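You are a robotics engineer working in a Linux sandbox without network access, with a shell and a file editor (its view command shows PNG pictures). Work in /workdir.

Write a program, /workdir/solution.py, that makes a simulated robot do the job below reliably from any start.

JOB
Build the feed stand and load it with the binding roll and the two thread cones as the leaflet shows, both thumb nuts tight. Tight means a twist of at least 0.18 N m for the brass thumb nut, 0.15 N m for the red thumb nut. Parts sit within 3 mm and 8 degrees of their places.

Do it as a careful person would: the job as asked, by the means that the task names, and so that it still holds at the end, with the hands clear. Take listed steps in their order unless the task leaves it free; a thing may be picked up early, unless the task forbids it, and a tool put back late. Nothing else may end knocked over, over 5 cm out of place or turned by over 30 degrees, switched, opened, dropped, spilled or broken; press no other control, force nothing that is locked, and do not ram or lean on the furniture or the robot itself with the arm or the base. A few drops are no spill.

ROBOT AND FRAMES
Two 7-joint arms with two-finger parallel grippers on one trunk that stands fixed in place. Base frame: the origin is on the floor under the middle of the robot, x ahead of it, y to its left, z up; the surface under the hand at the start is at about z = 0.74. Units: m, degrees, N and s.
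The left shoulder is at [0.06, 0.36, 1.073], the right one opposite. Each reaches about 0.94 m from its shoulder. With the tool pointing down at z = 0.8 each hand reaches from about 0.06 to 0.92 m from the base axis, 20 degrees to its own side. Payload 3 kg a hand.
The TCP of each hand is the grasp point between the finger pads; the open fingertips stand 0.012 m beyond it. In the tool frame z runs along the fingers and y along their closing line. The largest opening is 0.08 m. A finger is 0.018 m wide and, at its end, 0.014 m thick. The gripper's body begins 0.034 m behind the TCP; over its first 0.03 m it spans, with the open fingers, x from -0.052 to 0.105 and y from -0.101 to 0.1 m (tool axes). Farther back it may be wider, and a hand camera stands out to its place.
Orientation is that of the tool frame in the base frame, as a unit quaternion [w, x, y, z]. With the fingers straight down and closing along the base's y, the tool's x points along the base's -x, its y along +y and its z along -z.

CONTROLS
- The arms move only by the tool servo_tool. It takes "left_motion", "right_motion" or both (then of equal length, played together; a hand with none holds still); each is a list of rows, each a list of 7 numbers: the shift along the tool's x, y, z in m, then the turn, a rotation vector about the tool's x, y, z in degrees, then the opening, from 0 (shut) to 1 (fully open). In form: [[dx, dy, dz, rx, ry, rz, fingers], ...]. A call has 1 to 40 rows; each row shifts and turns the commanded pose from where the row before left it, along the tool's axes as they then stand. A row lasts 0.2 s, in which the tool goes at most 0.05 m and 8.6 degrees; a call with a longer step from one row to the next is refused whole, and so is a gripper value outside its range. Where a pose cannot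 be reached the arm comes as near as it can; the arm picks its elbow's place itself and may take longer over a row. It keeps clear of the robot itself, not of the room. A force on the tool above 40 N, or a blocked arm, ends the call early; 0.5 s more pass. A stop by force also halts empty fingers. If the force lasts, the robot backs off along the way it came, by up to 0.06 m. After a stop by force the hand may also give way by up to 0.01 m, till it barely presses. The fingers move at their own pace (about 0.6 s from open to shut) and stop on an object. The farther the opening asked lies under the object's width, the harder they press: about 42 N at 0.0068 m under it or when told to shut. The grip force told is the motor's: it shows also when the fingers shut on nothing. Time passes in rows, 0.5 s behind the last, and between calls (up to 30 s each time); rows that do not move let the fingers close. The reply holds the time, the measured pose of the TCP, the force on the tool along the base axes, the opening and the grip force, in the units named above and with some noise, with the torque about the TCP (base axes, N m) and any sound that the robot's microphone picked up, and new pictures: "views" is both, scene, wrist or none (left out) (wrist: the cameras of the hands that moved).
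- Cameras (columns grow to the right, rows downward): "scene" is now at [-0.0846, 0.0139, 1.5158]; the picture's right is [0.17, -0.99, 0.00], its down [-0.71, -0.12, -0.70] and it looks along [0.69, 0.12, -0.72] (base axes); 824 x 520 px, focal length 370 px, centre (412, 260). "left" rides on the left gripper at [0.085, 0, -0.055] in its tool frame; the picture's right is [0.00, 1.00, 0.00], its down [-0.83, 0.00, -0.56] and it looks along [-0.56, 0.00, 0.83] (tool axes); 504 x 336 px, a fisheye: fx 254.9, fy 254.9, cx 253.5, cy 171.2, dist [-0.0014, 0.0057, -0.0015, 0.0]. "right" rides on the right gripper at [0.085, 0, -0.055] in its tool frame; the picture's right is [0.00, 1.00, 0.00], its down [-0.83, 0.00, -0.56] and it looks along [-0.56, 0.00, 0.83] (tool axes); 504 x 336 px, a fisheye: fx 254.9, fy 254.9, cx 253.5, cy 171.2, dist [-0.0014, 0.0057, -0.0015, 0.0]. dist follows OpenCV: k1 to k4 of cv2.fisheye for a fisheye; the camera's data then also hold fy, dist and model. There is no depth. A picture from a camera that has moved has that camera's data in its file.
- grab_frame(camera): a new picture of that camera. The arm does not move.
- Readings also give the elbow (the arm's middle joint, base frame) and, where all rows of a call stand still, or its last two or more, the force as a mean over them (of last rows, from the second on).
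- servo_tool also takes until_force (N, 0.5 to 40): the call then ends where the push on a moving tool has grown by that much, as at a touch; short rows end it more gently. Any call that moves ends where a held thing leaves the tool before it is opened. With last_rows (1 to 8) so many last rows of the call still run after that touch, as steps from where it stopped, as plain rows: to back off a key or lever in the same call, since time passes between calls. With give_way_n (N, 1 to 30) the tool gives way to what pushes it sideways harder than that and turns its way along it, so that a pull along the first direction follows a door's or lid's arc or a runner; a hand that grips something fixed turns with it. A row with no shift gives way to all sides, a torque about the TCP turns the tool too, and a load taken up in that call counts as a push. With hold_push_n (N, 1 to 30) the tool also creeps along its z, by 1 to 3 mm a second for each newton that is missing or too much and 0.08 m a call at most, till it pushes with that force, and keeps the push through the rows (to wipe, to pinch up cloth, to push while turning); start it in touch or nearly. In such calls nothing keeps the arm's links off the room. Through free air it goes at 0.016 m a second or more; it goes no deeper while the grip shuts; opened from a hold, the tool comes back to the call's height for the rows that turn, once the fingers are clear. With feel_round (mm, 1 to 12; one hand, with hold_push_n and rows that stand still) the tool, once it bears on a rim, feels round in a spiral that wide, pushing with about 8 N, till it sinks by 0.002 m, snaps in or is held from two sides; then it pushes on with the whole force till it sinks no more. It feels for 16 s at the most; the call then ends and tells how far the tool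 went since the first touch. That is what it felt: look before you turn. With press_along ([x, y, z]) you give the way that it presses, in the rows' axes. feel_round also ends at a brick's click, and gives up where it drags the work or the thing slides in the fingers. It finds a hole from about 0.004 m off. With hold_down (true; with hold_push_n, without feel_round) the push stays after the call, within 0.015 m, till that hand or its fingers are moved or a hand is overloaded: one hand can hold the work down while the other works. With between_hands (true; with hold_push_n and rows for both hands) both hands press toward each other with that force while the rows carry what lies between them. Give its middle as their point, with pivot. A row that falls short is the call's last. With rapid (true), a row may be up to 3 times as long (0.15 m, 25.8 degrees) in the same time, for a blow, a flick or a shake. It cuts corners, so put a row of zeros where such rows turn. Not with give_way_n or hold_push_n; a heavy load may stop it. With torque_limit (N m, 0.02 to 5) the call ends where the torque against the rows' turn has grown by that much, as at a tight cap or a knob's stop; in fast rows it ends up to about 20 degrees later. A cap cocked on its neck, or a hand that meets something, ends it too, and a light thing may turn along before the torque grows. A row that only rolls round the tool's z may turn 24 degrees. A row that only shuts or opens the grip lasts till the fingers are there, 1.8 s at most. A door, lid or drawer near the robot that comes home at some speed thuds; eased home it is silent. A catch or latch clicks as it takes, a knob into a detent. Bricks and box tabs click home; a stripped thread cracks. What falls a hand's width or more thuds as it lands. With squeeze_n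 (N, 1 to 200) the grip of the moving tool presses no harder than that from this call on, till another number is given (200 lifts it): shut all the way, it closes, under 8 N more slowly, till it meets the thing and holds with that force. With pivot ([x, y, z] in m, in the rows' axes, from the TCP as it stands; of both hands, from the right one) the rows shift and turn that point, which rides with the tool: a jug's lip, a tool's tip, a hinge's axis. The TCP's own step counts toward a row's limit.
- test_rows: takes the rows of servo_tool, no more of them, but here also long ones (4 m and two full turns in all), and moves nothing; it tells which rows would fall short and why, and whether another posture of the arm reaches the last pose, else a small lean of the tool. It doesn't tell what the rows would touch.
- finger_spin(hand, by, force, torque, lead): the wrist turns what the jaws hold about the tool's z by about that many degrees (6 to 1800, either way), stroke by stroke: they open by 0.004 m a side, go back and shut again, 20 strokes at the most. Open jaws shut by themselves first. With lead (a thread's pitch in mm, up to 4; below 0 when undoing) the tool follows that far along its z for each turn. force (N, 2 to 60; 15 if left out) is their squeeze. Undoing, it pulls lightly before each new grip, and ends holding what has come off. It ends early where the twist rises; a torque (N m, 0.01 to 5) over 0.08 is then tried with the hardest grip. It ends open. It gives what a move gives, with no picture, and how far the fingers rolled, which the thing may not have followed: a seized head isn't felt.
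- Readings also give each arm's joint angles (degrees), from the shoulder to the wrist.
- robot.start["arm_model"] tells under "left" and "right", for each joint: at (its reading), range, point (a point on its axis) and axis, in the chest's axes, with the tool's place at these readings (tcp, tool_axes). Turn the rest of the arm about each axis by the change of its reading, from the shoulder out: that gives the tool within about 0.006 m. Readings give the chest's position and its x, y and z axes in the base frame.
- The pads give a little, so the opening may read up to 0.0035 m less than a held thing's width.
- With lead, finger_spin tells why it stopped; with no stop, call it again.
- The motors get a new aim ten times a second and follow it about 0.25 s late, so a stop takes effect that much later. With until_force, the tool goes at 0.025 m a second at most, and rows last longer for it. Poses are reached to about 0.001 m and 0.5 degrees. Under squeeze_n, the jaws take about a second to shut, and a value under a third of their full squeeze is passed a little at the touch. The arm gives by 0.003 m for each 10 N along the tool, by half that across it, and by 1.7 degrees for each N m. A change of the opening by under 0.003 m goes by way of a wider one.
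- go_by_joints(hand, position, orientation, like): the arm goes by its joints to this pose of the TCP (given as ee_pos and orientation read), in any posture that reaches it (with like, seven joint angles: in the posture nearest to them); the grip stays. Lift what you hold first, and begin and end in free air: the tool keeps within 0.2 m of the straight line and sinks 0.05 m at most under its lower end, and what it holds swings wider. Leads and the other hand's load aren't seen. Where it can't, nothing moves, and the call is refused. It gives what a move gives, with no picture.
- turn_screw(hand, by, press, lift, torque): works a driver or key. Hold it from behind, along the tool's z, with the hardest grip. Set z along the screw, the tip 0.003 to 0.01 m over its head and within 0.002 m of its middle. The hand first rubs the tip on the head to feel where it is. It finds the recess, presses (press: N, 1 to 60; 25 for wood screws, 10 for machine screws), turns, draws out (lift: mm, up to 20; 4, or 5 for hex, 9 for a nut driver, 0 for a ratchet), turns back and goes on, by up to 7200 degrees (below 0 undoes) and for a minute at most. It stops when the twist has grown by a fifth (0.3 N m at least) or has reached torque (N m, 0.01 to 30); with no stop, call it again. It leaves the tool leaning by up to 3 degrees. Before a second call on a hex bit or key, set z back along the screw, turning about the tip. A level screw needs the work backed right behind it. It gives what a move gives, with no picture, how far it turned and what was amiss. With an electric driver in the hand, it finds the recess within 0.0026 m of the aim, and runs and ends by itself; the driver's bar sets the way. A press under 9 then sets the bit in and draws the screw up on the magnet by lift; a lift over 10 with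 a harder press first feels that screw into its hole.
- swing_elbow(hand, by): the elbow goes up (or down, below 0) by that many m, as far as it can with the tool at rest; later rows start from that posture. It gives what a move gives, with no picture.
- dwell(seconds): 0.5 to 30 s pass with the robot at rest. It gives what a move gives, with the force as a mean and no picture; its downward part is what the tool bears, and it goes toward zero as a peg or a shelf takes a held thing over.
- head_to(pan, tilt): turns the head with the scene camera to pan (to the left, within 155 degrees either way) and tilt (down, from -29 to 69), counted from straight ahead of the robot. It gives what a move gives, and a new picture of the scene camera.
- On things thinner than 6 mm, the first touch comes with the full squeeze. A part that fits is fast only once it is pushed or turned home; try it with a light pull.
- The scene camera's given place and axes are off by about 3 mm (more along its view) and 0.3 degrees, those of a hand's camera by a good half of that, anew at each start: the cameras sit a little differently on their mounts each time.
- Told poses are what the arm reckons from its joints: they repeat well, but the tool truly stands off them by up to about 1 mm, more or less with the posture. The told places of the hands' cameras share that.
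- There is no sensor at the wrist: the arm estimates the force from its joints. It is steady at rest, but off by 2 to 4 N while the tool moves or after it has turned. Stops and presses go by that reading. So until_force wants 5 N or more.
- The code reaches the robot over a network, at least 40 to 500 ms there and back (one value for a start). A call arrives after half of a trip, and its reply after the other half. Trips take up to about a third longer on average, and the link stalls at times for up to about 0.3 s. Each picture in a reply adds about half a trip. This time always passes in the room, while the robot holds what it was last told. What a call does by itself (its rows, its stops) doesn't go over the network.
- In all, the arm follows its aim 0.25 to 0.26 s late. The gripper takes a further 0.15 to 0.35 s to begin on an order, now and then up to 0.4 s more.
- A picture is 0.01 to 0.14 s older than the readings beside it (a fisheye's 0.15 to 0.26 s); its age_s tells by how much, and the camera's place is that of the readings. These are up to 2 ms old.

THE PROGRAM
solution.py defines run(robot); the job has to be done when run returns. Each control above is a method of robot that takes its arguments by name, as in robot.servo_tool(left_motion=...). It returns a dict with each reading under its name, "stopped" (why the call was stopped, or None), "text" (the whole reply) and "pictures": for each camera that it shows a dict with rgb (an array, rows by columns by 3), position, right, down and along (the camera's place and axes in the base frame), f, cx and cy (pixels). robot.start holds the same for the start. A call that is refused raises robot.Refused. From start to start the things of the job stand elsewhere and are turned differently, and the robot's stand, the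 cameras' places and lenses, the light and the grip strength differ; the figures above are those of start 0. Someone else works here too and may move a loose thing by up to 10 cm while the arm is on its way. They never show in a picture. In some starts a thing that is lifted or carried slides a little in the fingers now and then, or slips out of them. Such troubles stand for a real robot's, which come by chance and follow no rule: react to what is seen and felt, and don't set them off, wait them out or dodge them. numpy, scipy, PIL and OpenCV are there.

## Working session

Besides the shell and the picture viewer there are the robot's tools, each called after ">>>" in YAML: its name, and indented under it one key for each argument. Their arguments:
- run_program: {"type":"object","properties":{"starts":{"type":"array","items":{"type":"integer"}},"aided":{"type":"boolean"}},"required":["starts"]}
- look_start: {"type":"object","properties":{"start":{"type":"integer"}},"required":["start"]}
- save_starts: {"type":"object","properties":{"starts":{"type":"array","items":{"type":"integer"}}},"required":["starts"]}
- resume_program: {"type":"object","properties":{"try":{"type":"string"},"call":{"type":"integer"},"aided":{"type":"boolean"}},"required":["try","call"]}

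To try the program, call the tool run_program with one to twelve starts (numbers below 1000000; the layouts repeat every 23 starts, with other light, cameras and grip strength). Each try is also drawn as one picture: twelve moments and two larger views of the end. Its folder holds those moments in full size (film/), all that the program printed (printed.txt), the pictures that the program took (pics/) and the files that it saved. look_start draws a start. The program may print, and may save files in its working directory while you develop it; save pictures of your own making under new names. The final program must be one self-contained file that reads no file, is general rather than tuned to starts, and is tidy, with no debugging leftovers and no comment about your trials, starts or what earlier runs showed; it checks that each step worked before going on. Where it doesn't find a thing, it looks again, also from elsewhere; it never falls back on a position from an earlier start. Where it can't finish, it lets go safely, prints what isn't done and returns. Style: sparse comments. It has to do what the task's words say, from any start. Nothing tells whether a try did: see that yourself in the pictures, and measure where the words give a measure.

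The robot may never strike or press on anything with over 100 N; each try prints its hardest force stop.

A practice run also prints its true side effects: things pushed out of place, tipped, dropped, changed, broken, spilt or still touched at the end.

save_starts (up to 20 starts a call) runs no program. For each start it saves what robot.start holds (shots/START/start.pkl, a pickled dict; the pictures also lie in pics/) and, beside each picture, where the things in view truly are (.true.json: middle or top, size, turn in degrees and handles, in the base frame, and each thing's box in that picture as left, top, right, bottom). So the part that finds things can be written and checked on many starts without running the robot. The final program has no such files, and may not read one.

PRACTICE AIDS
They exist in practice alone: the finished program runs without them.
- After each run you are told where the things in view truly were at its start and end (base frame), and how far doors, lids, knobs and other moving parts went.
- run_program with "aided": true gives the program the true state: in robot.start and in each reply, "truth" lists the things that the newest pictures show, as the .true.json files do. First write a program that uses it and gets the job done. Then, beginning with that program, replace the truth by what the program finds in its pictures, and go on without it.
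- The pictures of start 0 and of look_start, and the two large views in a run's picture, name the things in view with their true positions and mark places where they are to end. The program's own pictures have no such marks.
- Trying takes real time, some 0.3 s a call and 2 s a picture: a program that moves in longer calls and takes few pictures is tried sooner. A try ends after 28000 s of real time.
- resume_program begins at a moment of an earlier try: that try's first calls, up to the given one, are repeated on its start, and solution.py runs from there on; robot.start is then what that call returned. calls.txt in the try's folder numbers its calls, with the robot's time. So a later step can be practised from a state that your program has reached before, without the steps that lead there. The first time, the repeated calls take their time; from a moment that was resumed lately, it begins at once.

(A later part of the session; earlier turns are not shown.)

```bash
cd /workdir; ls; tail -30 solution.py; ls runs | tail -5
```

```text
build.py
dev
pics
runs
shots
solution.py
src
start0
        def call(**k):
            r = getattr(s.robot, name)(**k); REC['calls'] += 1
            STATE['t'] = r.get('time_s', STATE.get('t', 0))
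            if r.get('pictures'): STATE['truth'] = r.get('truth')
            return r
        return call
def run(robot):
    STATE['robot'] = robot; job = STATE['job'] = Job(Counting(robot))
    if RESUME: job.eyes.survey = lambda: _restore(job, pickle.loads(RESUME))
    if DROPS:
        plans = DROPS.pop('by', None)
        if plans: DROPS.update(plans[int(abs(robot.start['pictures']['left']['rgb'].astype(int).sum())) % len(plans)])
        global RANDOM
        RANDOM = np.random.default_rng(int(robot.start['pictures']['left']['rgb'].astype(int).sum()))
        say('DROPS', DROPS); _drops(job)
    try:
        job.build()
    finally:
        REC['end'] = [(t.name, t.T, t.seated) for t in [job.bench.base] + job.bench.parts]
        pickle.dump(REC, open('rec.pkl', 'wb'))

RESUME = b'\x80\x04\x95\'\x18\x00\x00\x00\x00\x00\x00}\x94(\x8c\x04base\x94\x8c\x16numpy._core.multiarray\x94\x8c\x0c_reconstruct\x94\x93\x94\x8c\x05numpy\x94\x8c\x07ndarray\x94\x93\x94K\x00\x85\x94C\x01b\x94\x87\x94R\x94(K\x01K\x04K\x04\x86\x94h\x05\x8c\x05dtype\x94\x93\x94\x8c\x02f8\x94\x89\x88\x87\x94R\x94(K\x03\x8c\x01<\x94NNNJ\xff\xff\xff\xffJ\xff\xff\xff\xffK\x00t\x94b\x89C\x80M\xb5\xe4\x08\xf3\xff\xef?T\xda\x8d,\xe2\xb9l\xbf\x19\xce\x17*:!1\xbfPx\xd67i\xae\x85@?KgdB\xbal?#\xc6\xaf\x9b\xf2\xff\xef?>\xce\x94\xc9\xab\x8eF?\xffMC\x86CrN@nK\xc4A\xb3\xf80?\xe6\x7f\xac\tS\x96F\xbf\xad\xdbsn\xff\xff\xef?\xd4v\xae\xbb"\x81\x87@\x00\x00\x00\x00\x00\x00\x00\x00\x00\x00\x00\x00\x00\x00\x00\x00\x00\x00\x00\x00\x00\x00\x00\x00\x00\x00\x00\x00\x00\x00\xf0?\x94t\x94b\x8c\x03mat\x94h\x04h\x07K\x00\x85\x94h\t\x87\x94R\x94(K\x01K\x04K\x04\x86\x94h\x0e\x8c\x02f8\x94\x89\x88\x87\x94R\x94(K\x03h\x12NNNJ\xff\xff\xff\xffJ\xff\xff\xff\xffK\x00t\x94b\x89C\x80\x01\xb9\xec\xc5\xff\xff\xef?y\xaf\xeb5\x1d!>?\x04\xfe\xd9\xb0\x04\x84\x12\xbf\xddo\x1a\x07\x98W\x86@H\x80Ve\xf1\x1f>\xbf\xb0\xed\xbf\xc2\xfe\xff\xef?\x98\x82\xd1d\x17$P?$\x1d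;3\xa0\xfbM@m5\x0e\ri\xa2\x12?vp\x06k\xf4#P\xbf\xe4#!\xfa\xfe\xff\xef?\x06x0\x1d) \x87@\x00\x00\x00\x00\x00\x00\x00\x00\x00\x00\x00\x00\x00\x00\x00\x00\x00\x00\x00\x00\x00\x00\x00\x00\x00\x00\x00\x00\x00\x00\xf0?\x94t\x94b\x8c\x06stands\x94]\x94(\x8c\x03peg\x94h\x04h\x07K\x00\x85\x94h\t\x87\x94R\x94(K\x01K\x04K\x04\x86\x94h\x1d\x89C\x80\x1f~P\xc1\xff\xff\xef?\xae`\x90NgJ9?\\\xab\xfc\x07\xd3\x0f3\xbfD\x805A\x94\x88\x82@m\xa9\xc2\xb2\xf2G9\xbf\xb4\x81\x1d\x94\xff\xff\xef?\xc0\xe3=\xaa*|@?\x10\xee\x00\xa0\x1fqr@\xdb\xc9$\x9d\x14\x133?!\x1dj\x969{@\xbf\x04\xf7Y\xa5\xff\xff\xef?\x95\xdd\xc8\xc8\x18\xc9\x87@\x00\x00\x00\x00\x00\x00\x00\x00\x00\x00\x00\x00\x00\x00\x00\x00\x00\x00\x00\x00\x00\x00\x00\x00\x00\x00\x00\x00\x00\x00\xf0?\x94t\x94b\x86\x94h#h\x04h\x07K\x00\x85\x94h\t\x87\x94R\x94(K\x01K\x04K\x04\x86\x94h\x1d\x89C\x80\xe8\xd4~\xb6\xf6\xff\xef?\xbb\x95\xads3\x84,?g0L\xaa\x87Ph\xbf\xd6i<&\'\x7f\x86@\xfcw\xbe\x823B,\xbf\x95\xa6\x86}\xff\xff\xef?Z\te_\xaa\xb9E?\x03\xcbx\xa4\xe9Ar@\x9cW\x00\xb8\xd4Ph?\x9f\xbfI\xe0E\xb4E\xbf\xefL4M\xf6\xff\xef?\xc1\x82\xb7m\x13\xca\x87@\x00\x00\x00\x00\x00\x00\x00\x00\x00\x00\x00\x00\x00\x00\x00\x00\x00\x00\x00\x00\x00\x00\x00\x00\x00\x00\x00\x00\x00\x00\xf0?\x94t\x94b\x86\x94h#h\x04h\x07K\x00\x85\x94h\t\x87\x94R\x94(K\x01K\x04K\x04\x86\x94h\x1d\x89C\x80\xc8\x0e_\xac\xff\xff\xef?\x08\x17\n\\vI@?\xc1\xa1\x12\xf0\xac\xa40\xbf\xf9\x86tQ\xa0h\x84@\xc7\xc3J-JI@\xbf\x17\xc6\xec\xbb\xff\xff\xef?\xeaM\xb6\xe3\x98@\x15?\x11%\x19\xc2m!t@\xc4Q\x11\xdeY\xa50?\x9f\xf2t7 8\x15\xbf\xda]\xec\xec\xff\xff\xef?\xa2PU\x85-\xc3\x87@\x00\x00\x00\x00\x00\x00\x00\x00\x00\x00\x00\x00\x00\x00\x00\x00\x00\x00\x00\x00\x00\x00\x00\x00\x00\x00\x00\x00\x00\x00\xf0?\x94t\x94b\x86\x94\x8c\x03cup\x94h\x04h\x07K\x00\x85\x94h\t\x87\x94R\x94(K\x01K\x04K\x04\x86\x94h\x1d\x89C\x80LMB\xc8\xf8\xff\xef?MQ\xf4v\'\x8b@?\xca\xa6\xd9\x8cI\x17e?\x8a\x1c\xe9\xaeR\x87\x82@\'q\xd9\xdf|\x8f@\xbf\xec\xe8\xb2\xb0\xff\xff\xef?\x80\n=\x02A7*?\xb1\xd9\x8d\xb1*]c\xc0\xc4\xf8\x11"\x13\x17e\xbfG\xf5\x0f\xf5\xe3b*\xbfFj\xf1\x01\xf9\xff\xef?\x1a\xfa\x05\xa0\x1fz\x87@\x00\x00\x00\x00\x00\x00\x00\x00\x00\x00\x00\x00\x00\x00\x00\x00\x00\x00\x00\x00\x00\x00\x00\x00\x00\x00\x00\x00\x00\x00\xf0?\x94t\x94b\x86\x94h9h\x04h\x07K\x00\x85\x94h\t\x87\x94R\x94(K\x01K\x04K\x04\x86\x94h\x1d\x89C\x80\xe3\xe9f\xce\xa8\xff\xef?c5m|\x12BC?\x9c~Hj\xf1\xa2\x82?\x97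)J/e\x82\x82@\xb7]\x10\xd9c\xe5C\xbf\x93\xfbL\xd3\xfa\xff\xef?o\x7f\x97\xbbW\x81a?A#k0\x19\xf3i\xc0\x95\xe5\xba\xd7E\xa2\x82\xbf\x92m\\`\xbe\x8ca\xbf\\}Va\xa4\xff\xef?VY+[\xa8}\x87@\x00\x00\x00\x00\x00\x00\x00\x00\x00\x00\x00\x00\x00\x00\x00\x00\x00\x00\x00\x00\x00\x00\x00\x00\x00\x00\x00\x00\x00\x00\xf0?\x94t\x94b\x86\x94h#h\x04h\x07K\x00\x85\x94h\t\x87\x94R\x94(K\x01K\x04K\x04\x86\x94h\x1d\x89C\x80\xaeJ\x80\xdf\xfa\xff\xef?\xa6\x99\xc7\x01LrP?\xee/4V\xdd#`?Fb\xd7\x82\x1c\x15\x8a@\xe0\xbfm\xea\xf5{P\xbf\xf0\xc7\x94\x81\xfd\xff\xef?P\x11\x10\xe7,&S?\x1f\x99\xb0\xca\x11\x02p\xc0/@75f!`\xbf\xf1%5Jz.S\xbf\tgL\x7f\xfa\xff\xef?\xa1C\x8d\xcb\xd0\xc9\x87@\x00\x00\x00\x00\x00\x00\x00\x00\x00\x00\x00\x00\x00\x00\x00\x00\x00\x00\x00\x00\x00\x00\x00\x00\x00\x00\x00\x00\x00\x00\xf0?\x94t\x94b\x86\x94h#h\x04h\x07K\x00\x85\x94h\t\x87\x94R\x94(K\x01K\x04K\x04\x86\x94h\x1d\x89C\x80\xe9 \x11\x97\xbf\xff\xef?wyL,\xfc\xfb2\xbf\xf8N\x04\xa9A\n\x80?\xb1\x85\xc4s9\x16\x8a@]\x15\xe7\xe8\x04\xd70?\x8d$i\x9f\xed\xff\xef?O\x89{dy\x1dq?<[\x87[\xd9\x07e\xc0\xc4\x84z\xe8\xda\n\x80\xbf?G\\\xb7:\x1bq\xbf\xf9z\x95^\xad\xff\xef?]\x02\xf0\x13$\xcc\x87@\x00\x00\x00\x00\x00\x00\x00\x00\x00\x00\x00\x00\x00\x00\x00\x00\x00\x00\x00\x00\x00\x00\x00\x00\x00\x00\x00\x00\x00\x00\xf0?\x94t\x94b\x86\x94h#h\x04h\x07K\x00\x85\x94h\t\x87\x94R\x94(K\x01K\x04K\x04\x86\x94h\x1d\x89C\x80\xd8\xb1B0\xff\xff\xef?\xe9\xa3\x04\xea\xf4\x91H?\xd8\xf8\xb7\x97\x92&>\xbf\xbfk(B\xa0T\x87@\x95"\xfax\x9c\x93H\xbfxq\xaa7\xff\xff\xef?U\xce\xb7\xd79\x18<\xbfQ\x8b\x1d\xbb\xc4\x0ce\xc0\x9b\xc3\xeaF-!>?\xf72\xf9!\x03\x1e<?v\r\xda\x95\xff\xff\xef?N@\xb8\x93\xc0\xc9\x87@\x00\x00\x00\x00\x00\x00\x00\x00\x00\x00\x00\x00\x00\x00\x00\x00\x00\x00\x00\x00\x00\x00\x00\x00\x00\x00\x00\x00\x00\x00\xf0?\x94t\x94b\x86\x94\x8c\x03peg\x94h\x04h\x07K\x00\x85\x94h\t\x87\x94R\x94(K\x01K\x04K\x04\x86\x94h\x11\x89C\x80\x8b\xb9\r\x9b\xfe\xff\xef?\xbd\xf1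)\\S2\x10\xbfD\xfb\xa9\x83\xaa\xddR?V\xd4\x7fM\xa0U\x87@+L|n\x1c?\x10?%\xa3\x9f\xf7\xff\xff\xef?\xa6\xd4\xbb\xb2\x8e\xae%\xbf\x04f\xc4:L\x02p\xc0]-Y\x85\x9f\xddR\xbf\xc1\xe1|\xc3\xf2\xb0%?\xd9\xa3\xbb\x94\xfe\xff\xef?r\x81\xce\xad\x8d\xc8\x87@\x00\x00\x00\x00\x00\x00\x00\x00\x00\x00\x00\x00\x00\x00\x00\x00\x00\x00\x00\x00\x00\x00\x00\x00\x00\x00\x00\x00\x00\x00\xf0?\x94t\x94b\x86\x94\x8c\x05block\x94h\x04h\x07K\x00\x85\x94h\t\x87\x94R\x94(K\x01K\x04K\x04\x86\x94h\x11\x89C\x80\xc4\x9d\xf34\x9d\xff\xef?"\x892O\x9a\xab\x80?\xd0J\x04\xea\\\xa8u?\x08\x8d\x91\xfd\xd4_\x8a@\xde\x01es\x10\xc0\x80\xbf\to\xc9g\x80\xff\xef?\xed\xc7R\xcfYQ~?\xa2\xe0_b\xd92u\xc0\xb3i\x86\x87\xd9hu\xbf+\x08\xe3\xe4T~~\xbf\x83n\xfc;\xa9\xff\xef?\x86\xbc\xa9\xb3g|\x87@\x00\x00\x00\x00\x00\x00\x00\x00\x00\x00\x00\x00\x00\x00\x00\x00\x00\x00\x00\x00\x00\x00\x00\x00\x00\x00\x00\x00\x00\x00\xf0?\x94t\x94b\x86\x94e\x8c\x04arms\x94]\x94(h\x04h\x07K\x00\x85\x94h\t\x87\x94R\x94(K\x01K\x04K\x04\x86\x94h\x11\x89C\x80\x7f2\x1f\xf3\xf6\xff\xef?\xf5\xc1\xe0\xb8\x11\xc4e?:4\xf7(\x05\x8aT?\x8e\xca\xc7\x9c\xe0\xef\xe3?\xcbG\xd4\xcbQ\xc4e\xbfF\xe3u\x96\xf8\xff\xef?N\x9f\xf4O\xd4\x85\x18?\xf3\xa6\x12\xf7"K\xec?\'\xb2\xbe\x85\xf5\x88T\xbfBS\x9d\xb4Ve\x19\xbfB_\xcbW\xfe\xff\xef?\x97M\xba\xba\xdaS\xf3?\x00\x00\x00\x00\x00\x00\x00\x00\x00\x00\x00\x00\x00\x00\x00\x00\x00\x00\x00\x00\x00\x00\x00\x00\x00\x00\x00\x00\x00\x00\xf0?\x94t\x94bh\x04h\x07K\x00\x85\x94h\t\x87\x94R\x94(K\x01K\x03\x85\x94h\x0e\x8c\x02f4\x94\x89\x88\x87\x94R\x94(K\x03h\x12NNNJ\xff\xff\xff\xffJ\xff\xff\xff\xffK\x00t\x94b\x89C\x0c \xf0\x9e@\xa3/\x9e@\x18\x11\x9b@\x94t\x94b\x86\x94h\x04h\x07K\x00\x85\x94h\t\x87\x94R\x94(K\x01K\x04K\x04\x86\x94h\x11\x89C\x80\xd0\xa8o\xb6\xf1\xff\xef?A\xd6\xd7@\xfc~i?]\xe7)Z/B`?\x11\x9eM\xb6N\x11\xdb?\x01\xc1j\xa2\xe8\x81i\xbf\xd4\xec\x10R\xf5\xff\xef?\x8e\xbf\x0f\xba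,\xedF?`\xb5uf\xb8H\xef\xbf\x98\xe7\xb8\xdb\x98=`\xbf\x9by\x96U\xf9 G\xbf\xe6\xaf;[\xfb\xff\xef?;\x82\xf6\xc3\x14}\x06\xc0\x00\x00\x00\x00\x00\x00\x00\x00\x00\x00\x00\x00\x00\x00\x00\x00\x00\x00\x00\x00\x00\x00\x00\x00\x00\x00\x00\x00\x00\x00\xf0?\x94t\x94bh\x04h\x07K\x00\x85\x94h\t\x87\x94R\x94(K\x01K\x03\x85\x94h{\x89C\x0c.4\x99@hT\x99@b\x94\x96@\x94t\x94b\x86\x94e\x8c\x05parts\x94]\x94((h\x04h\x07K\x00\x85\x94h\t\x87\x94R\x94(K\x01K\x04K\x04\x86\x94h\x11\x89C\x80\x84\xb3\x02\xc6\xef\xff\xef?\x1c\xd6Qb\xfa\xeel\xbf\x8c\xc5\xf9\x84\x16a\\?\xef\x0c\xcep[\xaa\x85@\x9c8\xda\xf2\xa1\xf5l?\xf5>&`\xef\xff\xef?\xcf\x17\xb6\xf86\x05^\xbf#\xfe\xa6\xd9|\x0fd@B\x8a\xe3\x04\xe3E\\\xbf[N\\\x8a\xd6\x1e^?\x93\x91dU\xf9\xff\xef?\x9d\xa5\'\x91\xa6\xe0\x88@\x00\x00\x00\x00\x00\x00\x00\x00\x00\x00\x00\x00\x00\x00\x00\x00\x00\x00\x00\x00\x00\x00\x00\x00\x00\x00\x00\x00\x00\x00\xf0?\x94t\x94b\x89\x88K\x04Nt\x94(h\x04h\x07K\x00\x85\x94h\t\x87\x94R\x94(K\x01K\x04K\x04\x86\x94h\x11\x89C\x80\xc9\x95y\xdf\xf2\xff\xef?\xa3\xd8n\xe6\\\xb2l\xbf\xf3\xd3\xc9=fO@\xbf\x1b\xdcH}E\xaa\x85@\xfb*\x92t\x91\xb3l?-\x90\x9c\xb8\xf1\xff\xef?@8\t\x95/\xfbR?\xb1\x9f\'1C\x0ed@\x8be\xbe\xcaS-@?3\x8f\x91Kx\x02S\xbf\x94s5U\xfe\xff\xef?\xa7RO\xd2=\xf6\x87@\x00\x00\x00\x00\x00\x00\x00\x00\x00\x00\x00\x00\x00\x00\x00\x00\x00\x00\x00\x00\x00\x00\x00\x00\x00\x00\x00\x00\x00\x00\xf0?\x94t\x94b\x89\x88K\x02h\x04h\x07K\x00\x85\x94h\t\x87\x94R\x94(K\x01K\x03\x85\x94h\x1d\x89C\x18\xc4\xf4\xb2\xaa\x8e}\x86@\x8d$\xa1\xe0IPn@]d\x8c=\x8b\xb0\x8b@\x94t\x94bt\x94(h\x04h\x07K\x00\x85\x94h\t\x87\x94R\x94(K\x01K\x04K\x04\x86\x94h\x11\x89C\x80\x95^\x1e{\xf1\xff\xef?\x00\xee\x1c\x0e;\xbal\xbfzQ\x92\xc2#dT?R\xa1\xda8\xcb\xac\x85@\xd9S\x7f\xce:\xc0l?b\x9b\xe5\x84\xed\xff\xef?\x0em\xdbzB\xdfb\xbf+~:\x8cQ\x07d@O\xbah\x9e5BT\xbf/G\x9d\xf9b\xe8b?86\x92\xcf\xf8\xff\xef?Zl\x01@\x1a\x1a\x88@\x00\x00\x00\x00\x00\x00\x00\x00\x00\x00\x00\x00\x00\x00\x00\x00\x00\x00\x00\x00\x00\x00\x00\x00\x00\x00\x00\x00\x00\x00\xf0?\x94t\x94b\x89\x88K\x03Nt\x94(h\x04h\x07K\x00\x85\x94h\t\x87\x94R\x94(K\x01K\x04K\x04\x86\x94h\x11\x89C\x80\x1b\xfaq\x06B\xff\xef?73z\xbd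]\xefj\xbf\xecJ 9\x04\xbb\x8a?\xa7\xcb\xd30\x9c\x19\x85@\xe2\xdc\xf4TG\x0ck?.\xa5#r\xf3\xff\xef?#\x95.\xd7\x8d\xf4P\xbf<\xe4\xf4\x0f\xe9+N\xc0\x88\xee\x90\x0b1\xb9\x8a\xbf\x122\xcc\x98\xe9\xa8Q?\xc6\x0c-=L\xff\xef?;\xbcO?B\xc5\x88@\x00\x00\x00\x00\x00\x00\x00\x00\x00\x00\x00\x00\x00\x00\x00\x00\x00\x00\x00\x00\x00\x00\x00\x00\x00\x00\x00\x00\x00\x00\xf0?\x94t\x94b\x89\x88K\x10Nt\x94(h\x04h\x07K\x00\x85\x94h\t\x87\x94R\x94(K\x01K\x04K\x04\x86\x94h\x11\x89C\x80c\x9cJ\xbd\xa8\xff\xef?x\xacZ\x93\x82Hk\xbf\xb1\xef;\x84\x92d\x81?\xc3\xb7n\xe6\x04 \x85@\xfe;6\xaa{\xfbj??~\xd2\xea\xe0\xff\xef?\xbdG\x145\xc5\xc1q?8\x8b$\n>\xafM\xc0\x99\xfe\xb5|\x13l\x81\xbf\xc0G\x00\xfb?\xa4q\xbf\xdf$\xc6\xa9\xa0\xff\xef?\xd5\x0c\x94\x17\xb2\x84\x88@\x00\x00\x00\x00\x00\x00\x00\x00\x00\x00\x00\x00\x00\x00\x00\x00\x00\x00\x00\x00\x00\x00\x00\x00\x00\x00\x00\x00\x00\x00\xf0?\x94t\x94b\x89\x88K\x0ch\x04h\x07K\x00\x85\x94h\t\x87\x94R\x94(K\x01K\x03\x85\x94h\x11\x89C\x18&(\xf9\xa4\xda$\x89@\xc1l\x92h\xd1Us@\x83\xdb8 ,\x1e\x88@\x94t\x94bt\x94(h\x04h\x07K\x00\x85\x94h\t\x87\x94R\x94(K\x01K\x04K\x04\x86\x94h\x11\x89C\x80c\xda/b\xf6\xff\xef?3\xaa;\xff\x99\xcbh\xbfAb&\x959\xae\x19?\x11\xf8\x980F\x1a\x85@\xa3\xb1.\x84\xdc\xcbh?\xa7=\x9c\xa5\xf4\xff\xef?\xab7\xc9\xe4#$U\xbf\x0f\xdcO\x9e\xab\x0cC@\xd36\xed\x99\x16\xa8\x18\xbf\xbc\x9b\xb2\xee[%U?*xy>\xfe\xff\xef?\x04\x07\x14(\x90\x90\x88@\x00\x00\x00\x00\x00\x00\x00\x00\x00\x00\x00\x00\x00\x00\x00\x00\x00\x00\x00\x00\x00\x00\x00\x00\x00\x00\x00\x00\x00\x00\xf0?\x94t\x94b\x89\x88K\x0bNt\x94(h\x04h\x07K\x00\x85\x94h\t\x87\x94R\x94(K\x01K\x04K\x04\x86\x94h\x11\x89C\x80\x03\xf3\x0b\x05\xf3\xff\xef?\x00\xd6As\xed\xbel\xbfKX\x9e\xd8\xcf\xce0?\x11$^\x90\xe7\xab\x85@)\xda\xbd\x930\xbel?\xd9\x1a3\'\xf1\xff\xef?V\x9eB\xfdSFV?\xbeZ\x08\xb1$\x11d@*Z\xa9\xcd\xd1\x1e1\xbf\\\xf1^\xbd\x84BV\xbfm\x1d.\xfe\xfd\xff\xef?}\x90\xabv\x1f\xe2\x87@\x00\x00\x00\x00\x00\x00\x00\x00\x00\x00\x00\x00\x00\x00\x00\x00\x00\x00\x00\x00\x00\x00\x00\x00\x00\x00\x00\x00\x00\x00\xf0?\x94t\x94b\x89\x88K\x01Nt\x94(h\x04h\x07K\x00\x85\x94h\t\x87\x94R\x94(K\x01K\x04K\x04\x86\x94h\x11\x89C\x80\x04\xba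;\x88\xee\xff\xef?\xb1\x87\xa1?\xdd\x7fk\xbf\xe0\x7f\x8a\x89\xd2\x04c?\xed|D\xf5\xb8"\x85@\x1e\'\xeb?\x91\x8ak?\x81\xe0$\x15\xef\xff\xef?}\t\x11nU\x01b\xbf\xca8%*\x17\xe8M\xc0\x19\xcd\xaeiO\xf5b\xbf-\x17\xbc\x06\xaa\x11b?\xd5\xc0`H\xf5\xff\xef?\xe9\xe5\xb5\xf5\xe0h\x88@\x00\x00\x00\x00\x00\x00\x00\x00\x00\x00\x00\x00\x00\x00\x00\x00\x00\x00\x00\x00\x00\x00\x00\x00\x00\x00\x00\x00\x00\x00\xf0?\x94t\x94b\x89\x88K\nNt\x94(h\x04h\x07K\x00\x85\x94h\t\x87\x94R\x94(K\x01K\x04K\x04\x86\x94h\x11\x89C\x80\xb9m\xb0:\xf3\xff\xef?\x05\'v#\x1a\x92l\xbf\xd5S\x8d\xactP \xbf"\x16\x18\x80\\!\x85@N\xe7\x81\x928\x93l?\x8e\x01\x9b>\xdd\xff\xef?\xd93\x04\xc9\xa2\xc2r?A\xcd\x04*\x0fJC@\x89j\x8fv\xc8p\x1c?\xcd{\xfe\xd7\x0f\xc3r\xbf\xde\xd7\xa1\xfc\xe9\xff\xef?9\xafj\x19\xefe\x88@\x00\x00\x00\x00\x00\x00\x00\x00\x00\x00\x00\x00\x00\x00\x00\x00\x00\x00\x00\x00\x00\x00\x00\x00\x00\x00\x00\x00\x00\x00\xf0?\x94t\x94b\x89\x88K\tNt\x94(h\x04h\x07K\x00\x85\x94h\t\x87\x94R\x94(K\x01K\x04K\x04\x86\x94h\x11\x89C\x80\x8dB\xbf\x87\xba\xfd\xef?\x15\x161S\xd9\x95\x97\xbf\x0f\x1c\x14xS\x0ct?\xb4\x7f\x8a5\xc4\xf3\x81@\xe8M\x8b\x8fK\x94\x97?\xb6\xda\xb9D\xd2\xfd\xef?\x1c\xe8\xa0r(\xb5T?l\xa3\xa8\xe0v{N@\x7fR\xa5f|)t\xbf\x89\xd0\xc3\xa0\xf7\xdaR\xbf\xbc\x18L4\xe5\xff\xef?6\xecYj\x0b}\x87@\x00\x00\x00\x00\x00\x00\x00\x00\x00\x00\x00\x00\x00\x00\x00\x00\x00\x00\x00\x00\x00\x00\x00\x00\x00\x00\x00\x00\x00\x00\xf0?\x94t\x94b\x89\x89NNt\x94(h\x04h\x07K\x00\x85\x94h\t\x87\x94R\x94(K\x01K\x04K\x04\x86\x94h\x11\x89C\x80\xbd\x08\xc3\xad\xad\xff\xef?\x93b\x81\x05\xb6\x00p\xbf\x1d\x06"\x8cdI\x80\xbf\xf9\xe7\xbd\xb0O%\x85@\x1b\xbd\xbb\xe9A\x00p?8.(\xfe\xef\xff\xef?\xfbyJTtT\x12\xbf\xa7s\n\x8b\xdcLC@\x83S\t\x11\x81I\x80?\xab\xa7S\xb5\xe2^\x04?UI\x04\xae\xbd\xff\xef?k\x0b\xfa\xadE\xbd\x88@\x00\x00\x00\x00\x00\x00\x00\x00\x00\x00\x00\x00\x00\x00\x00\x00\x00\x00\x00\x00\x00\x00\x00\x00\x00\x00\x00\x00\x00\x00\xf0?\x94t\x94b\x89\x88K\x0fNt\x94(h\x04h\x07K\x00\x85\x94h\t\x87\x94R\x94(K\x01K\x04K\x04\x86\x94h\x11\x89C\x80B\x06\x14\xc4\xe6\xff\xef?\xbe\xda\x844\xb3\x91l\xbf\x93\xf1\x8b.:Cl\xbf%\xa7\xca\xa1c\xf1\x83@\xaf\xb4\xb8\xfbj\x9dl?F+\xb6x\xf0\xff\xef?Z#\x92\x059uZ?\xb6\xa5\x05-\xe8\xb0V@\xf1\xa6\xee\xf2\\7l?\x8a\xbe\xe8\xde\xaf\xa7Z\xbf\xea\x98\xdd\xc8\xf0\xff\xef?\xc9p\xf5W\n\xe2\x87@\x00\x00\x00\x00\x00\x00\x00\x00\x00\x00\x00\x00\x00\x00\x00\x00\x00\x00\x00\x00\x00\x00\x00\x00\x00\x00\x00\x00\x00\x00\xf0?\x94t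\x94b\x89\x88K\x00Nt\x94(h\x04h\x07K\x00\x85\x94h\t\x87\x94R\x94(K\x01K\x04K\x04\x86\x94h\x1d\x89C\x80j\xfe\xa29\xfa\xff\xef?\x83\xcd^\xe2^EA\xbfe\xbdb\x8f\xcc\xbbb?\x97\xe6\xc2j\x93\xf7\x8a@R\x00\xeeM\xd3SA?\xab\xdf\xbe\x1c\xff\xff\xef?\xdag\xe2\x8cd\xacH\xbf\xc0\xb8\xa3LS\xbff@E\xa03\xf9\xf6\xbab\xbf\xdb\xf9z\xf0\x84\xb6H?3\x8d\x03\xec\xf9\xff\xef?h\xc2\xad\xf4\xa9\xd6\x87@\x00\x00\x00\x00\x00\x00\x00\x00\x00\x00\x00\x00\x00\x00\x00\x00\x00\x00\x00\x00\x00\x00\x00\x00\x00\x00\x00\x00\x00\x00\xf0?\x94t\x94b\x88\x89NNt\x94(h\x04h\x07K\x00\x85\x94h\t\x87\x94R\x94(K\x01K\x04K\x04\x86\x94h\x11\x89C\x80\x94\xa4jQ\xf2\xff\xef?\rf\x97wINl\xbfo$\xad\x1d\xff@Q?\xc0\xecW1M\x1c\x85@\x82=\x8b\xf3mHl?F\xc1\xab-\xec\xff\xef?\x91uh\x1b\xfc\xa5e?\xbc\xeen*\xda&C@\x97\xceq\xd3@gQ\xbf*\x1d~\xe3R\x9ee\xbf\xa8\x8f\xb0\x83\xf7\xff\xef?G\x15B\xc9h\xc2\x88@\x00\x00\x00\x00\x00\x00\x00\x00\x00\x00\x00\x00\x00\x00\x00\x00\x00\x00\x00\x00\x00\x00\x00\x00\x00\x00\x00\x00\x00\x00\xf0?\x94t\x94b\x89\x88K\rNt\x94(h\x04h\x07K\x00\x85\x94h\t\x87\x94R\x94(K\x01K\x04K\x04\x86\x94h\x11\x89C\x80\xfc\x9b=\x03\xd8\xff\xef?\x8a\x15"\xfdq\xb3p\xbf\xa7O\xaa\xab\x1e\xffr\xbfzT\xf0!\xe2\x1e\x85@e\xcb=\x9b\x10\xbdp?\xcb\xd0\x01k\xea\xff\xef?\x87\xc7u\x91\x0e$`?\xda\xf9\x90\r^#N\xc0\xdb!RQ\xa5\xf6r?\xc3\xd1\x00\x96\xb9K`\xbf(o\xf0_\xe5\xff\xef?\xb5\x8b\x9b\x18\xd9\xb2\x88@\x00\x00\x00\x00\x00\x00\x00\x00\x00\x00\x00\x00\x00\x00\x00\x00\x00\x00\x00\x00\x00\x00\x00\x00\x00\x00\x00\x00\x00\x00\xf0?\x94t\x94b\x89\x88K\x0eNt\x94(h\x04h\x07K\x00\x85\x94h\t\x87\x94R\x94(K\x01K\x04K\x04\x86\x94h\x11\x89C\x80\xf7*\xd67\xf2\xff\xef?\x98\xd2m\xe9&\xacl\xbf\xd3\x97AX\x13\xf7N\xbf\xf9[D,\x1b\xab\x85@h\xe8\x98K\xe4\xael?\xa2\x8c\x9e"\xf1\xff\xef?\xe5\xd1\x88\x03\x93\xaeV?\xabN\xec\xd6\xe6\x11d@\x9cZ\xd4h_\xceN?\x08Xd\xf5i\xbcV\xbf\xba\xcc\xd1\r\xfd\xff\xef?\x07\xb57\xf4_\xe9\x89@\x00\x00\x00\x00\x00\x00\x00\x00\x00\x00\x00\x00\x00\x00\x00\x00\x00\x00\x00\x00\x00\x00\x00\x00\x00\x00\x00\x00\x00\x00\xf0?\x94t\x94b\x89\x88K\x06Nt\x94(h\x04h\x07K\x00\x85\x94h\t\x87\x94R\x94(K\x01K\x04K\x04\x86\x94h\x1d\x89C\x80d\x98\xe8\xd3\xff\xf7\xef?M\xa1:VP\xee\x95?/\xbe\xea\x8f\xa4\xc9\xa3\xbf\xf1F\x922\xcd\xa8\x82@w\x94\x1em\xb6\xf6\x99\xbf\xe4\xfc\x9e\xe1\x85\xd0\xef?f\x18\x801\xbd\xbe\xba\xbf\x89\xf1t\x83\x1d\x82v\xc01\x84\xe2C\x03\x87\xa2?\\2Y\xbbE\xf8\xba?\xbdaEe\x04\xcd\xef?\x10\x1d\xf5\xe7\x05~\x87@\x00\x00\x00\x00\x00\x00\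x00\x00\x00\x00\x00\x00\x00\x00\x00\x00\x00\x00\x00\x00\x00\x00\x00\x00\x00\x00\x00\x00\x00\x00\xf0?\x94t\x94b\x89\x89NNt\x94(h\x04h\x07K\x00\x85\x94h\t\x87\x94R\x94(K\x01K\x04K\x04\x86\x94h\x11\x89C\x80\x91\x82R-\xef\xff\xef?\xf7\xbf\xa8\x0e\xa3\x16l\xbf\xef(\xe2\xec=\xf6`?}\xb2\x96p\x18\x1c\x85@$9Z\xa9\xd1\x0fl?\xf8\x04\x11\x1b\xf1\xff\xef?o\xf8\xf1\xbe\x00\xc0Y?\x9eW\xbe\x97(5C@\x1b\x9f\xbc#\x83\x01a\xbf@N\xed\x833\xa2Y\xbf\x03\xae\x1c\xea\xf8\xff\xef?\xb4\x8e\xf3yX\xdd\x87@\x00\x00\x00\x00\x00\x00\x00\x00\x00\x00\x00\x00\x00\x00\x00\x00\x00\x00\x00\x00\x00\x00\x00\x00\x00\x00\x00\x00\x00\x00\xf0?\x94t\x94b\x89\x88K\x07h\x04h\x07K\x00\x85\x94h\t\x87\x94R\x94(K\x01K\x03\x85\x94h\x1d\x89C\x18M\x8e[\xfb\x8d\x8d\x83@@\xf0MSmFS\xc0\xbbO\xa6GR\x15\x8c@\x94t\x94bt\x94(h\x04h\x07K\x00\x85\x94h\t\x87\x94R\x94(K\x01K\x04K\x04\x86\x94h\x11\x89C\x80;\xae-\xd1\xe2\xff\xef?\x18\xf6\xf14~Vl\xbfY\'\x127\x86Pp?\xa7\xce(\x84\x9d\x1e\x85@\xfe-`*\xc5El?7\xb17I\xef\xff\xef?\xa0\xb7\x14\xc4Eq`?\xd2\x94j\xc7|\xf4M\xc0&\x15\xc7x\xc5Wp\xbf\x13\xc10\xb6bT`\xbf\x1a&\xec#\xeb\xff\xef?e\x97\x89\xc9|\xe0\x87@\x00\x00\x00\x00\x00\x00\x00\x00\x00\x00\x00\x00\x00\x00\x00\x00\x00\x00\x00\x00\x00\x00\x00\x00\x00\x00\x00\x00\x00\x00\xf0?\x94t\x94b\x89\x88K\x08Nt\x94(h\x04h\x07K\x00\x85\x94h\t\x87\x94R\x94(K\x01K\x04K\x04\x86\x94h\x11\x89C\x80\xc1\x9b\xd03\xed\xff\xef?-s;(\xb4\xa6l\xbfvl\xbcyu\x8cc\xbf\x10R\x1b\xe5\x85\xab\x85@\n\xf2\x9am\xd2\xacl?\xab\x1a\xbf\x97\xf1\xff\xef?\xbe\xfb4`\xde\xfaS?\xe5p\xc7\xefQ"d@\xdf\xe2_\xe0z\x83c?d[8\x98\xdb\x1dT\xbf\xb6@2x\xf8\xff\xef?\x9f\xc6;\xf5id\x89@\x00\x00\x00\x00\x00\x00\x00\x00\x00\x00\x00\x00\x00\x00\x00\x00\x00\x00\x00\x00\x00\x00\x00\x00\x00\x00\x00\x00\x00\x00\xf0?\x94t\x94b\x89\x88K\x05h\x04h\x07K\x00\x85\x94h\t\x87\x94R\x94(K\x01K\x03\x85\x94h\x1d\x89C\x18:U\xe9\x04\x1b\xba\x84@\xdaB\xc3IX\xaeq@\xea\x85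;F\x92\x1f\x8b@\x94t\x94bt\x94eu.'
TOPPLE=(0,1)
_restore0 = _restore
def _restore(job, S):
    _restore0(job, S); arm = job.arms[1]; m = [p for p in job.bench.parts if p.name == 'mast'][0]
    d = np.array([*TOPPLE, 0.]); top = m.T[:3, 3] + 165 * UP; yaw = heading(d) % 180 - 90 + 90
    yaw = (yaw + 90) % 180 - 90
    arm.opening = 0; job.eyes.travel(arm, tool_at(top - 30 * d + 60 * UP, yaw)); arm.move(tool_at(top - 30 * d, yaw))
    arm.move(tool_at(top + 25 * d, yaw), step=6); arm.move(raised(arm.tool, 80)); say('TOPPLED')
035_start84
035_start86
035_start87
035_start90
035_start91
```

>>> resume_program:
  try: "034_start0"
  call: 600
  aided: true

```text
start 0: the program ran to its end; ended at 1345 s after 5 calls; force stops 0; side effects: none; picture: runs/036_start0/film.png
truly, at the start (base frame, m): red felt washer middle [0.72, 0.292, 0.763], turned -90.0 degrees; white reel flange middle [0.78, 0.45, 0.759], turned 119.0 degrees; small binding roll middle [0.82, 0.298, 0.764], turned -90.0 degrees; yellow reel flange middle [0.615, 0.489, 0.76], turned 170.0 degrees; brake spring middle [0.653, 0.322, 0.769], turned -90.0 degrees; green guide roller middle [0.593, 0.295, 0.776], turned -90.0 degrees; spool pin middle [0.593, -0.155, 0.794], turned -90.0 degrees; spool plate middle [0.835, -0.168, 0.765], turned -90.0 degrees; orange foam pad middle [0.747, -0.168, 0.765], turned -90.0 degrees; cone holder middle [0.838, -0.41, 0.755], turned -167.0 degrees; small black thread cone middle [0.921, -0.357, 0.785], turned -27.0 degrees; spool pin middle [0.593, -0.207, 0.794], turned -90.0 degrees; spool plate middle [0.835, -0.256, 0.765], turned -90.0 degrees; orange foam pad middle [0.747, -0.256, 0.765], turned -90.0 degrees; cone holder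 middle [0.819, -0.099, 0.772], turned 46.0 degrees; small red thread cone middle [0.665, -0.316, 0.797], turned 133.0 degrees
truly, at the end (base frame, m): red felt washer middle [0.694, 0.161, 0.766], turned -119.0 degrees; white reel flange middle [0.693, 0.161, 0.775], turned -56.0 degrees; small binding roll middle [0.694, 0.16, 0.783], turned -179.0 degrees; yellow reel flange middle [0.693, 0.161, 0.804], turned 111.0 degrees; brake spring middle [0.694, 0.162, 0.821], turned 0.0 degrees; green guide roller middle [0.638, 0.091, 0.779], turned 169.0 degrees; spool pin middle [0.676, 0.039, 0.806], turned -91.0 degrees; spool plate middle [0.676, -0.059, 0.786], turned -159.0 degrees; orange foam pad middle [0.676, -0.059, 0.789], turned -66.0 degrees; cone holder middle [0.676, -0.06, 0.813], turned 136.0 degrees; small black thread cone middle [0.677, 0.039, 0.838], turned 63.0 degrees; spool pin middle [0.676, -0.059, 0.806], turned -130.0 degrees; spool plate middle [0.677, 0.039, 0.786], turned -70.0 degrees; orange foam pad middle [0.676, 0.039, 0.789], turned 0.0 degrees; cone holder middle [0.676, 0.039, 0.813], turned 25.0 degrees; small red thread cone middle [0.676, -0.06, 0.838], turned 133.0 degrees
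Stopped: no clear way for the right arm. Not fitted: mast, guide, red nut.
```

```bash
cd /workdir/runs/036_start0; ls; cut -c1-220 log.txt | head -80; cat printed.txt | head
```

```text
calls.txt
film
film.png
pics
printed.txt
rec.pkl
solution.py
Stopped: no clear way for the right arm. Not fitted: mast, guide, red nut.cut: log.txt: No such file or directory
```

View /workdir/runs/036_start0/film.png

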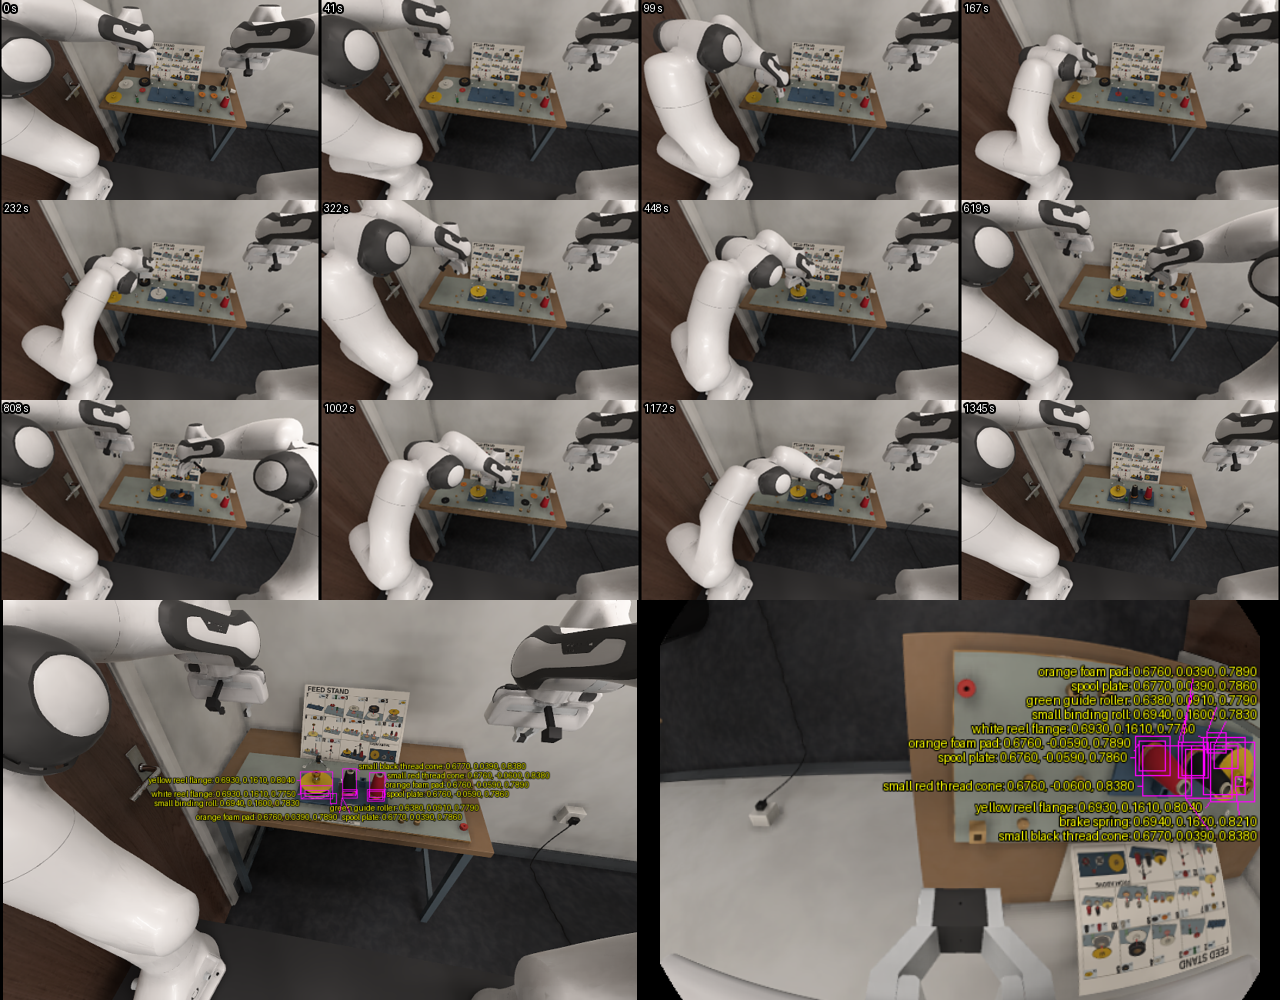

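```bash
cd /workdir/runs/036_start0; tail -8 calls.txt | cut -c1-250; cd /workdir; grep -n "no clear way" -B30 -A8 src/*.py | cut -c1-170 | head -120
```

```text
598 1334.4 s servo_tool
599 1335.7 s servo_tool
600 1337.5 s servo_tool
601 1339.1 s servo_tool
602 1340.3 s servo_tool
603 1342.6 s servo_tool
604 1344.0 s servo_tool
605 1345.4 s servo_tool
src/f_plan.py-312-        choices = grid([60, 90, 130], range(0, 360, 20))
src/f_plan.py-313-        tools = np.array([tool_at(goal.T[:3, 3] + UP * (top + back), yaw) for back, yaw in choices])
src/f_plan.py-314-        costs = [self.strain(arm, tools, 80) + choices[:, 0] / 30 for arm in self.arms]
src/f_plan.py-315-        k, n = np.unravel_index(np.argmin(costs), np.shape(costs))
src/f_plan.py-316-        return self.arms[k], tools[n]
src/f_plan.py-317-
src/f_plan.py-318-    def route(self, arm, end):
src/f_plan.py-319-        """The lowest arch to a pose that keeps clear of all that is known and over any loose part, if need be off the wall."""
src/f_plan.py-320-        start, best = arm.tool, (-np.inf, None)
src/f_plan.py-321-        load = arm.held and np.c_[apply(arm.hold, arm.held.shape.edges[::5, :3]), np.ones(len(arm.held.shape.edges[::5]))]
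src/f_plan.py-322-        near = apart(start[:3, 3], end[:3, 3]) < 40
src/f_plan.py-323-        limits = [np.inf] + [self.bench.free_y] * int(max(start[1, 3], end[1, 3]) > self.bench.free_y)
src/f_plan.py-324-        for height, limit in grid(np.arange(min(start[2, 3], end[2, 3]) - 30 * near, 1120, 15), limits):
src/f_plan.py-325-            tops = [raised(T, max(height - T[2, 3], 0)) for T in (start, end)]
src/f_plan.py-326-            corners = [start, tops[0], *[shifted(T, [0, min(limit - T[1, 3], 0), 0]) for T in tops], tops[1], end]
src/f_plan.py-327-            corners = [b for a, b in zip(corners, corners[1:]) if not np.allclose(a, b)] or [end]
src/f_plan.py-328-            poses = np.array([start] + sum([arm.line(a, b, 20) for a, b in zip([start] + corners, corners)], []))
src/f_plan.py-329-            hand, links = np.split(arm.beads(poses, max(arm.opening, arm.width)), [-LINK_BEADS], axis=1)
src/f_plan.py-330-            if arm.held:
src/f_plan.py-331-                hand = np.hstack([hand, carried(poses, load)])
src/f_plan.py-332-            away = np.minimum(*[apart(poses[:, :3, 3].T, T[:3, 3]) for T in (start, end)])
src/f_plan.py-333-            if (hand[away > 30, :, 2] < 855).any() or np.isinf(arm.posture(poses)[3][away > 30]).any():
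src/f_plan.py-334-                continue
src/f_plan.py-335-            spare = min((gaps - np.minimum(min(gaps[0], gaps[-1], 20) - 1 + away, 20)).min()
src/f_plan.py-336-                        for gaps in (self.gaps(hand, arm.held), self.gaps(links, arm.held)))
src/f_plan.py-337-            best = max(best, (spare, corners), key=first)
src/f_plan.py-338-            if spare >= 0:
src/f_plan.py-339-                break
src/f_plan.py-340-        if best[0] < -14:
src/f_plan.py-341-            arm.bumps.append(end)
src/f_plan.py:342:            raise Trouble(f'no clear way for the {arm.side} arm')
src/f_plan.py-343-        return best[1]
src/f_plan.py-344-
src/f_plan.py-345-
src/f_plan.py-346-def pusher(aside, distance):
src/f_plan.py-347-    """The open hand, from the top of the hub, behind a roll that lies so far aside."""
src/f_plan.py-348-    return tool_at(distance * unit(aside * [1, 1, 0]) + UP * 16, heading(aside) + 180)
```

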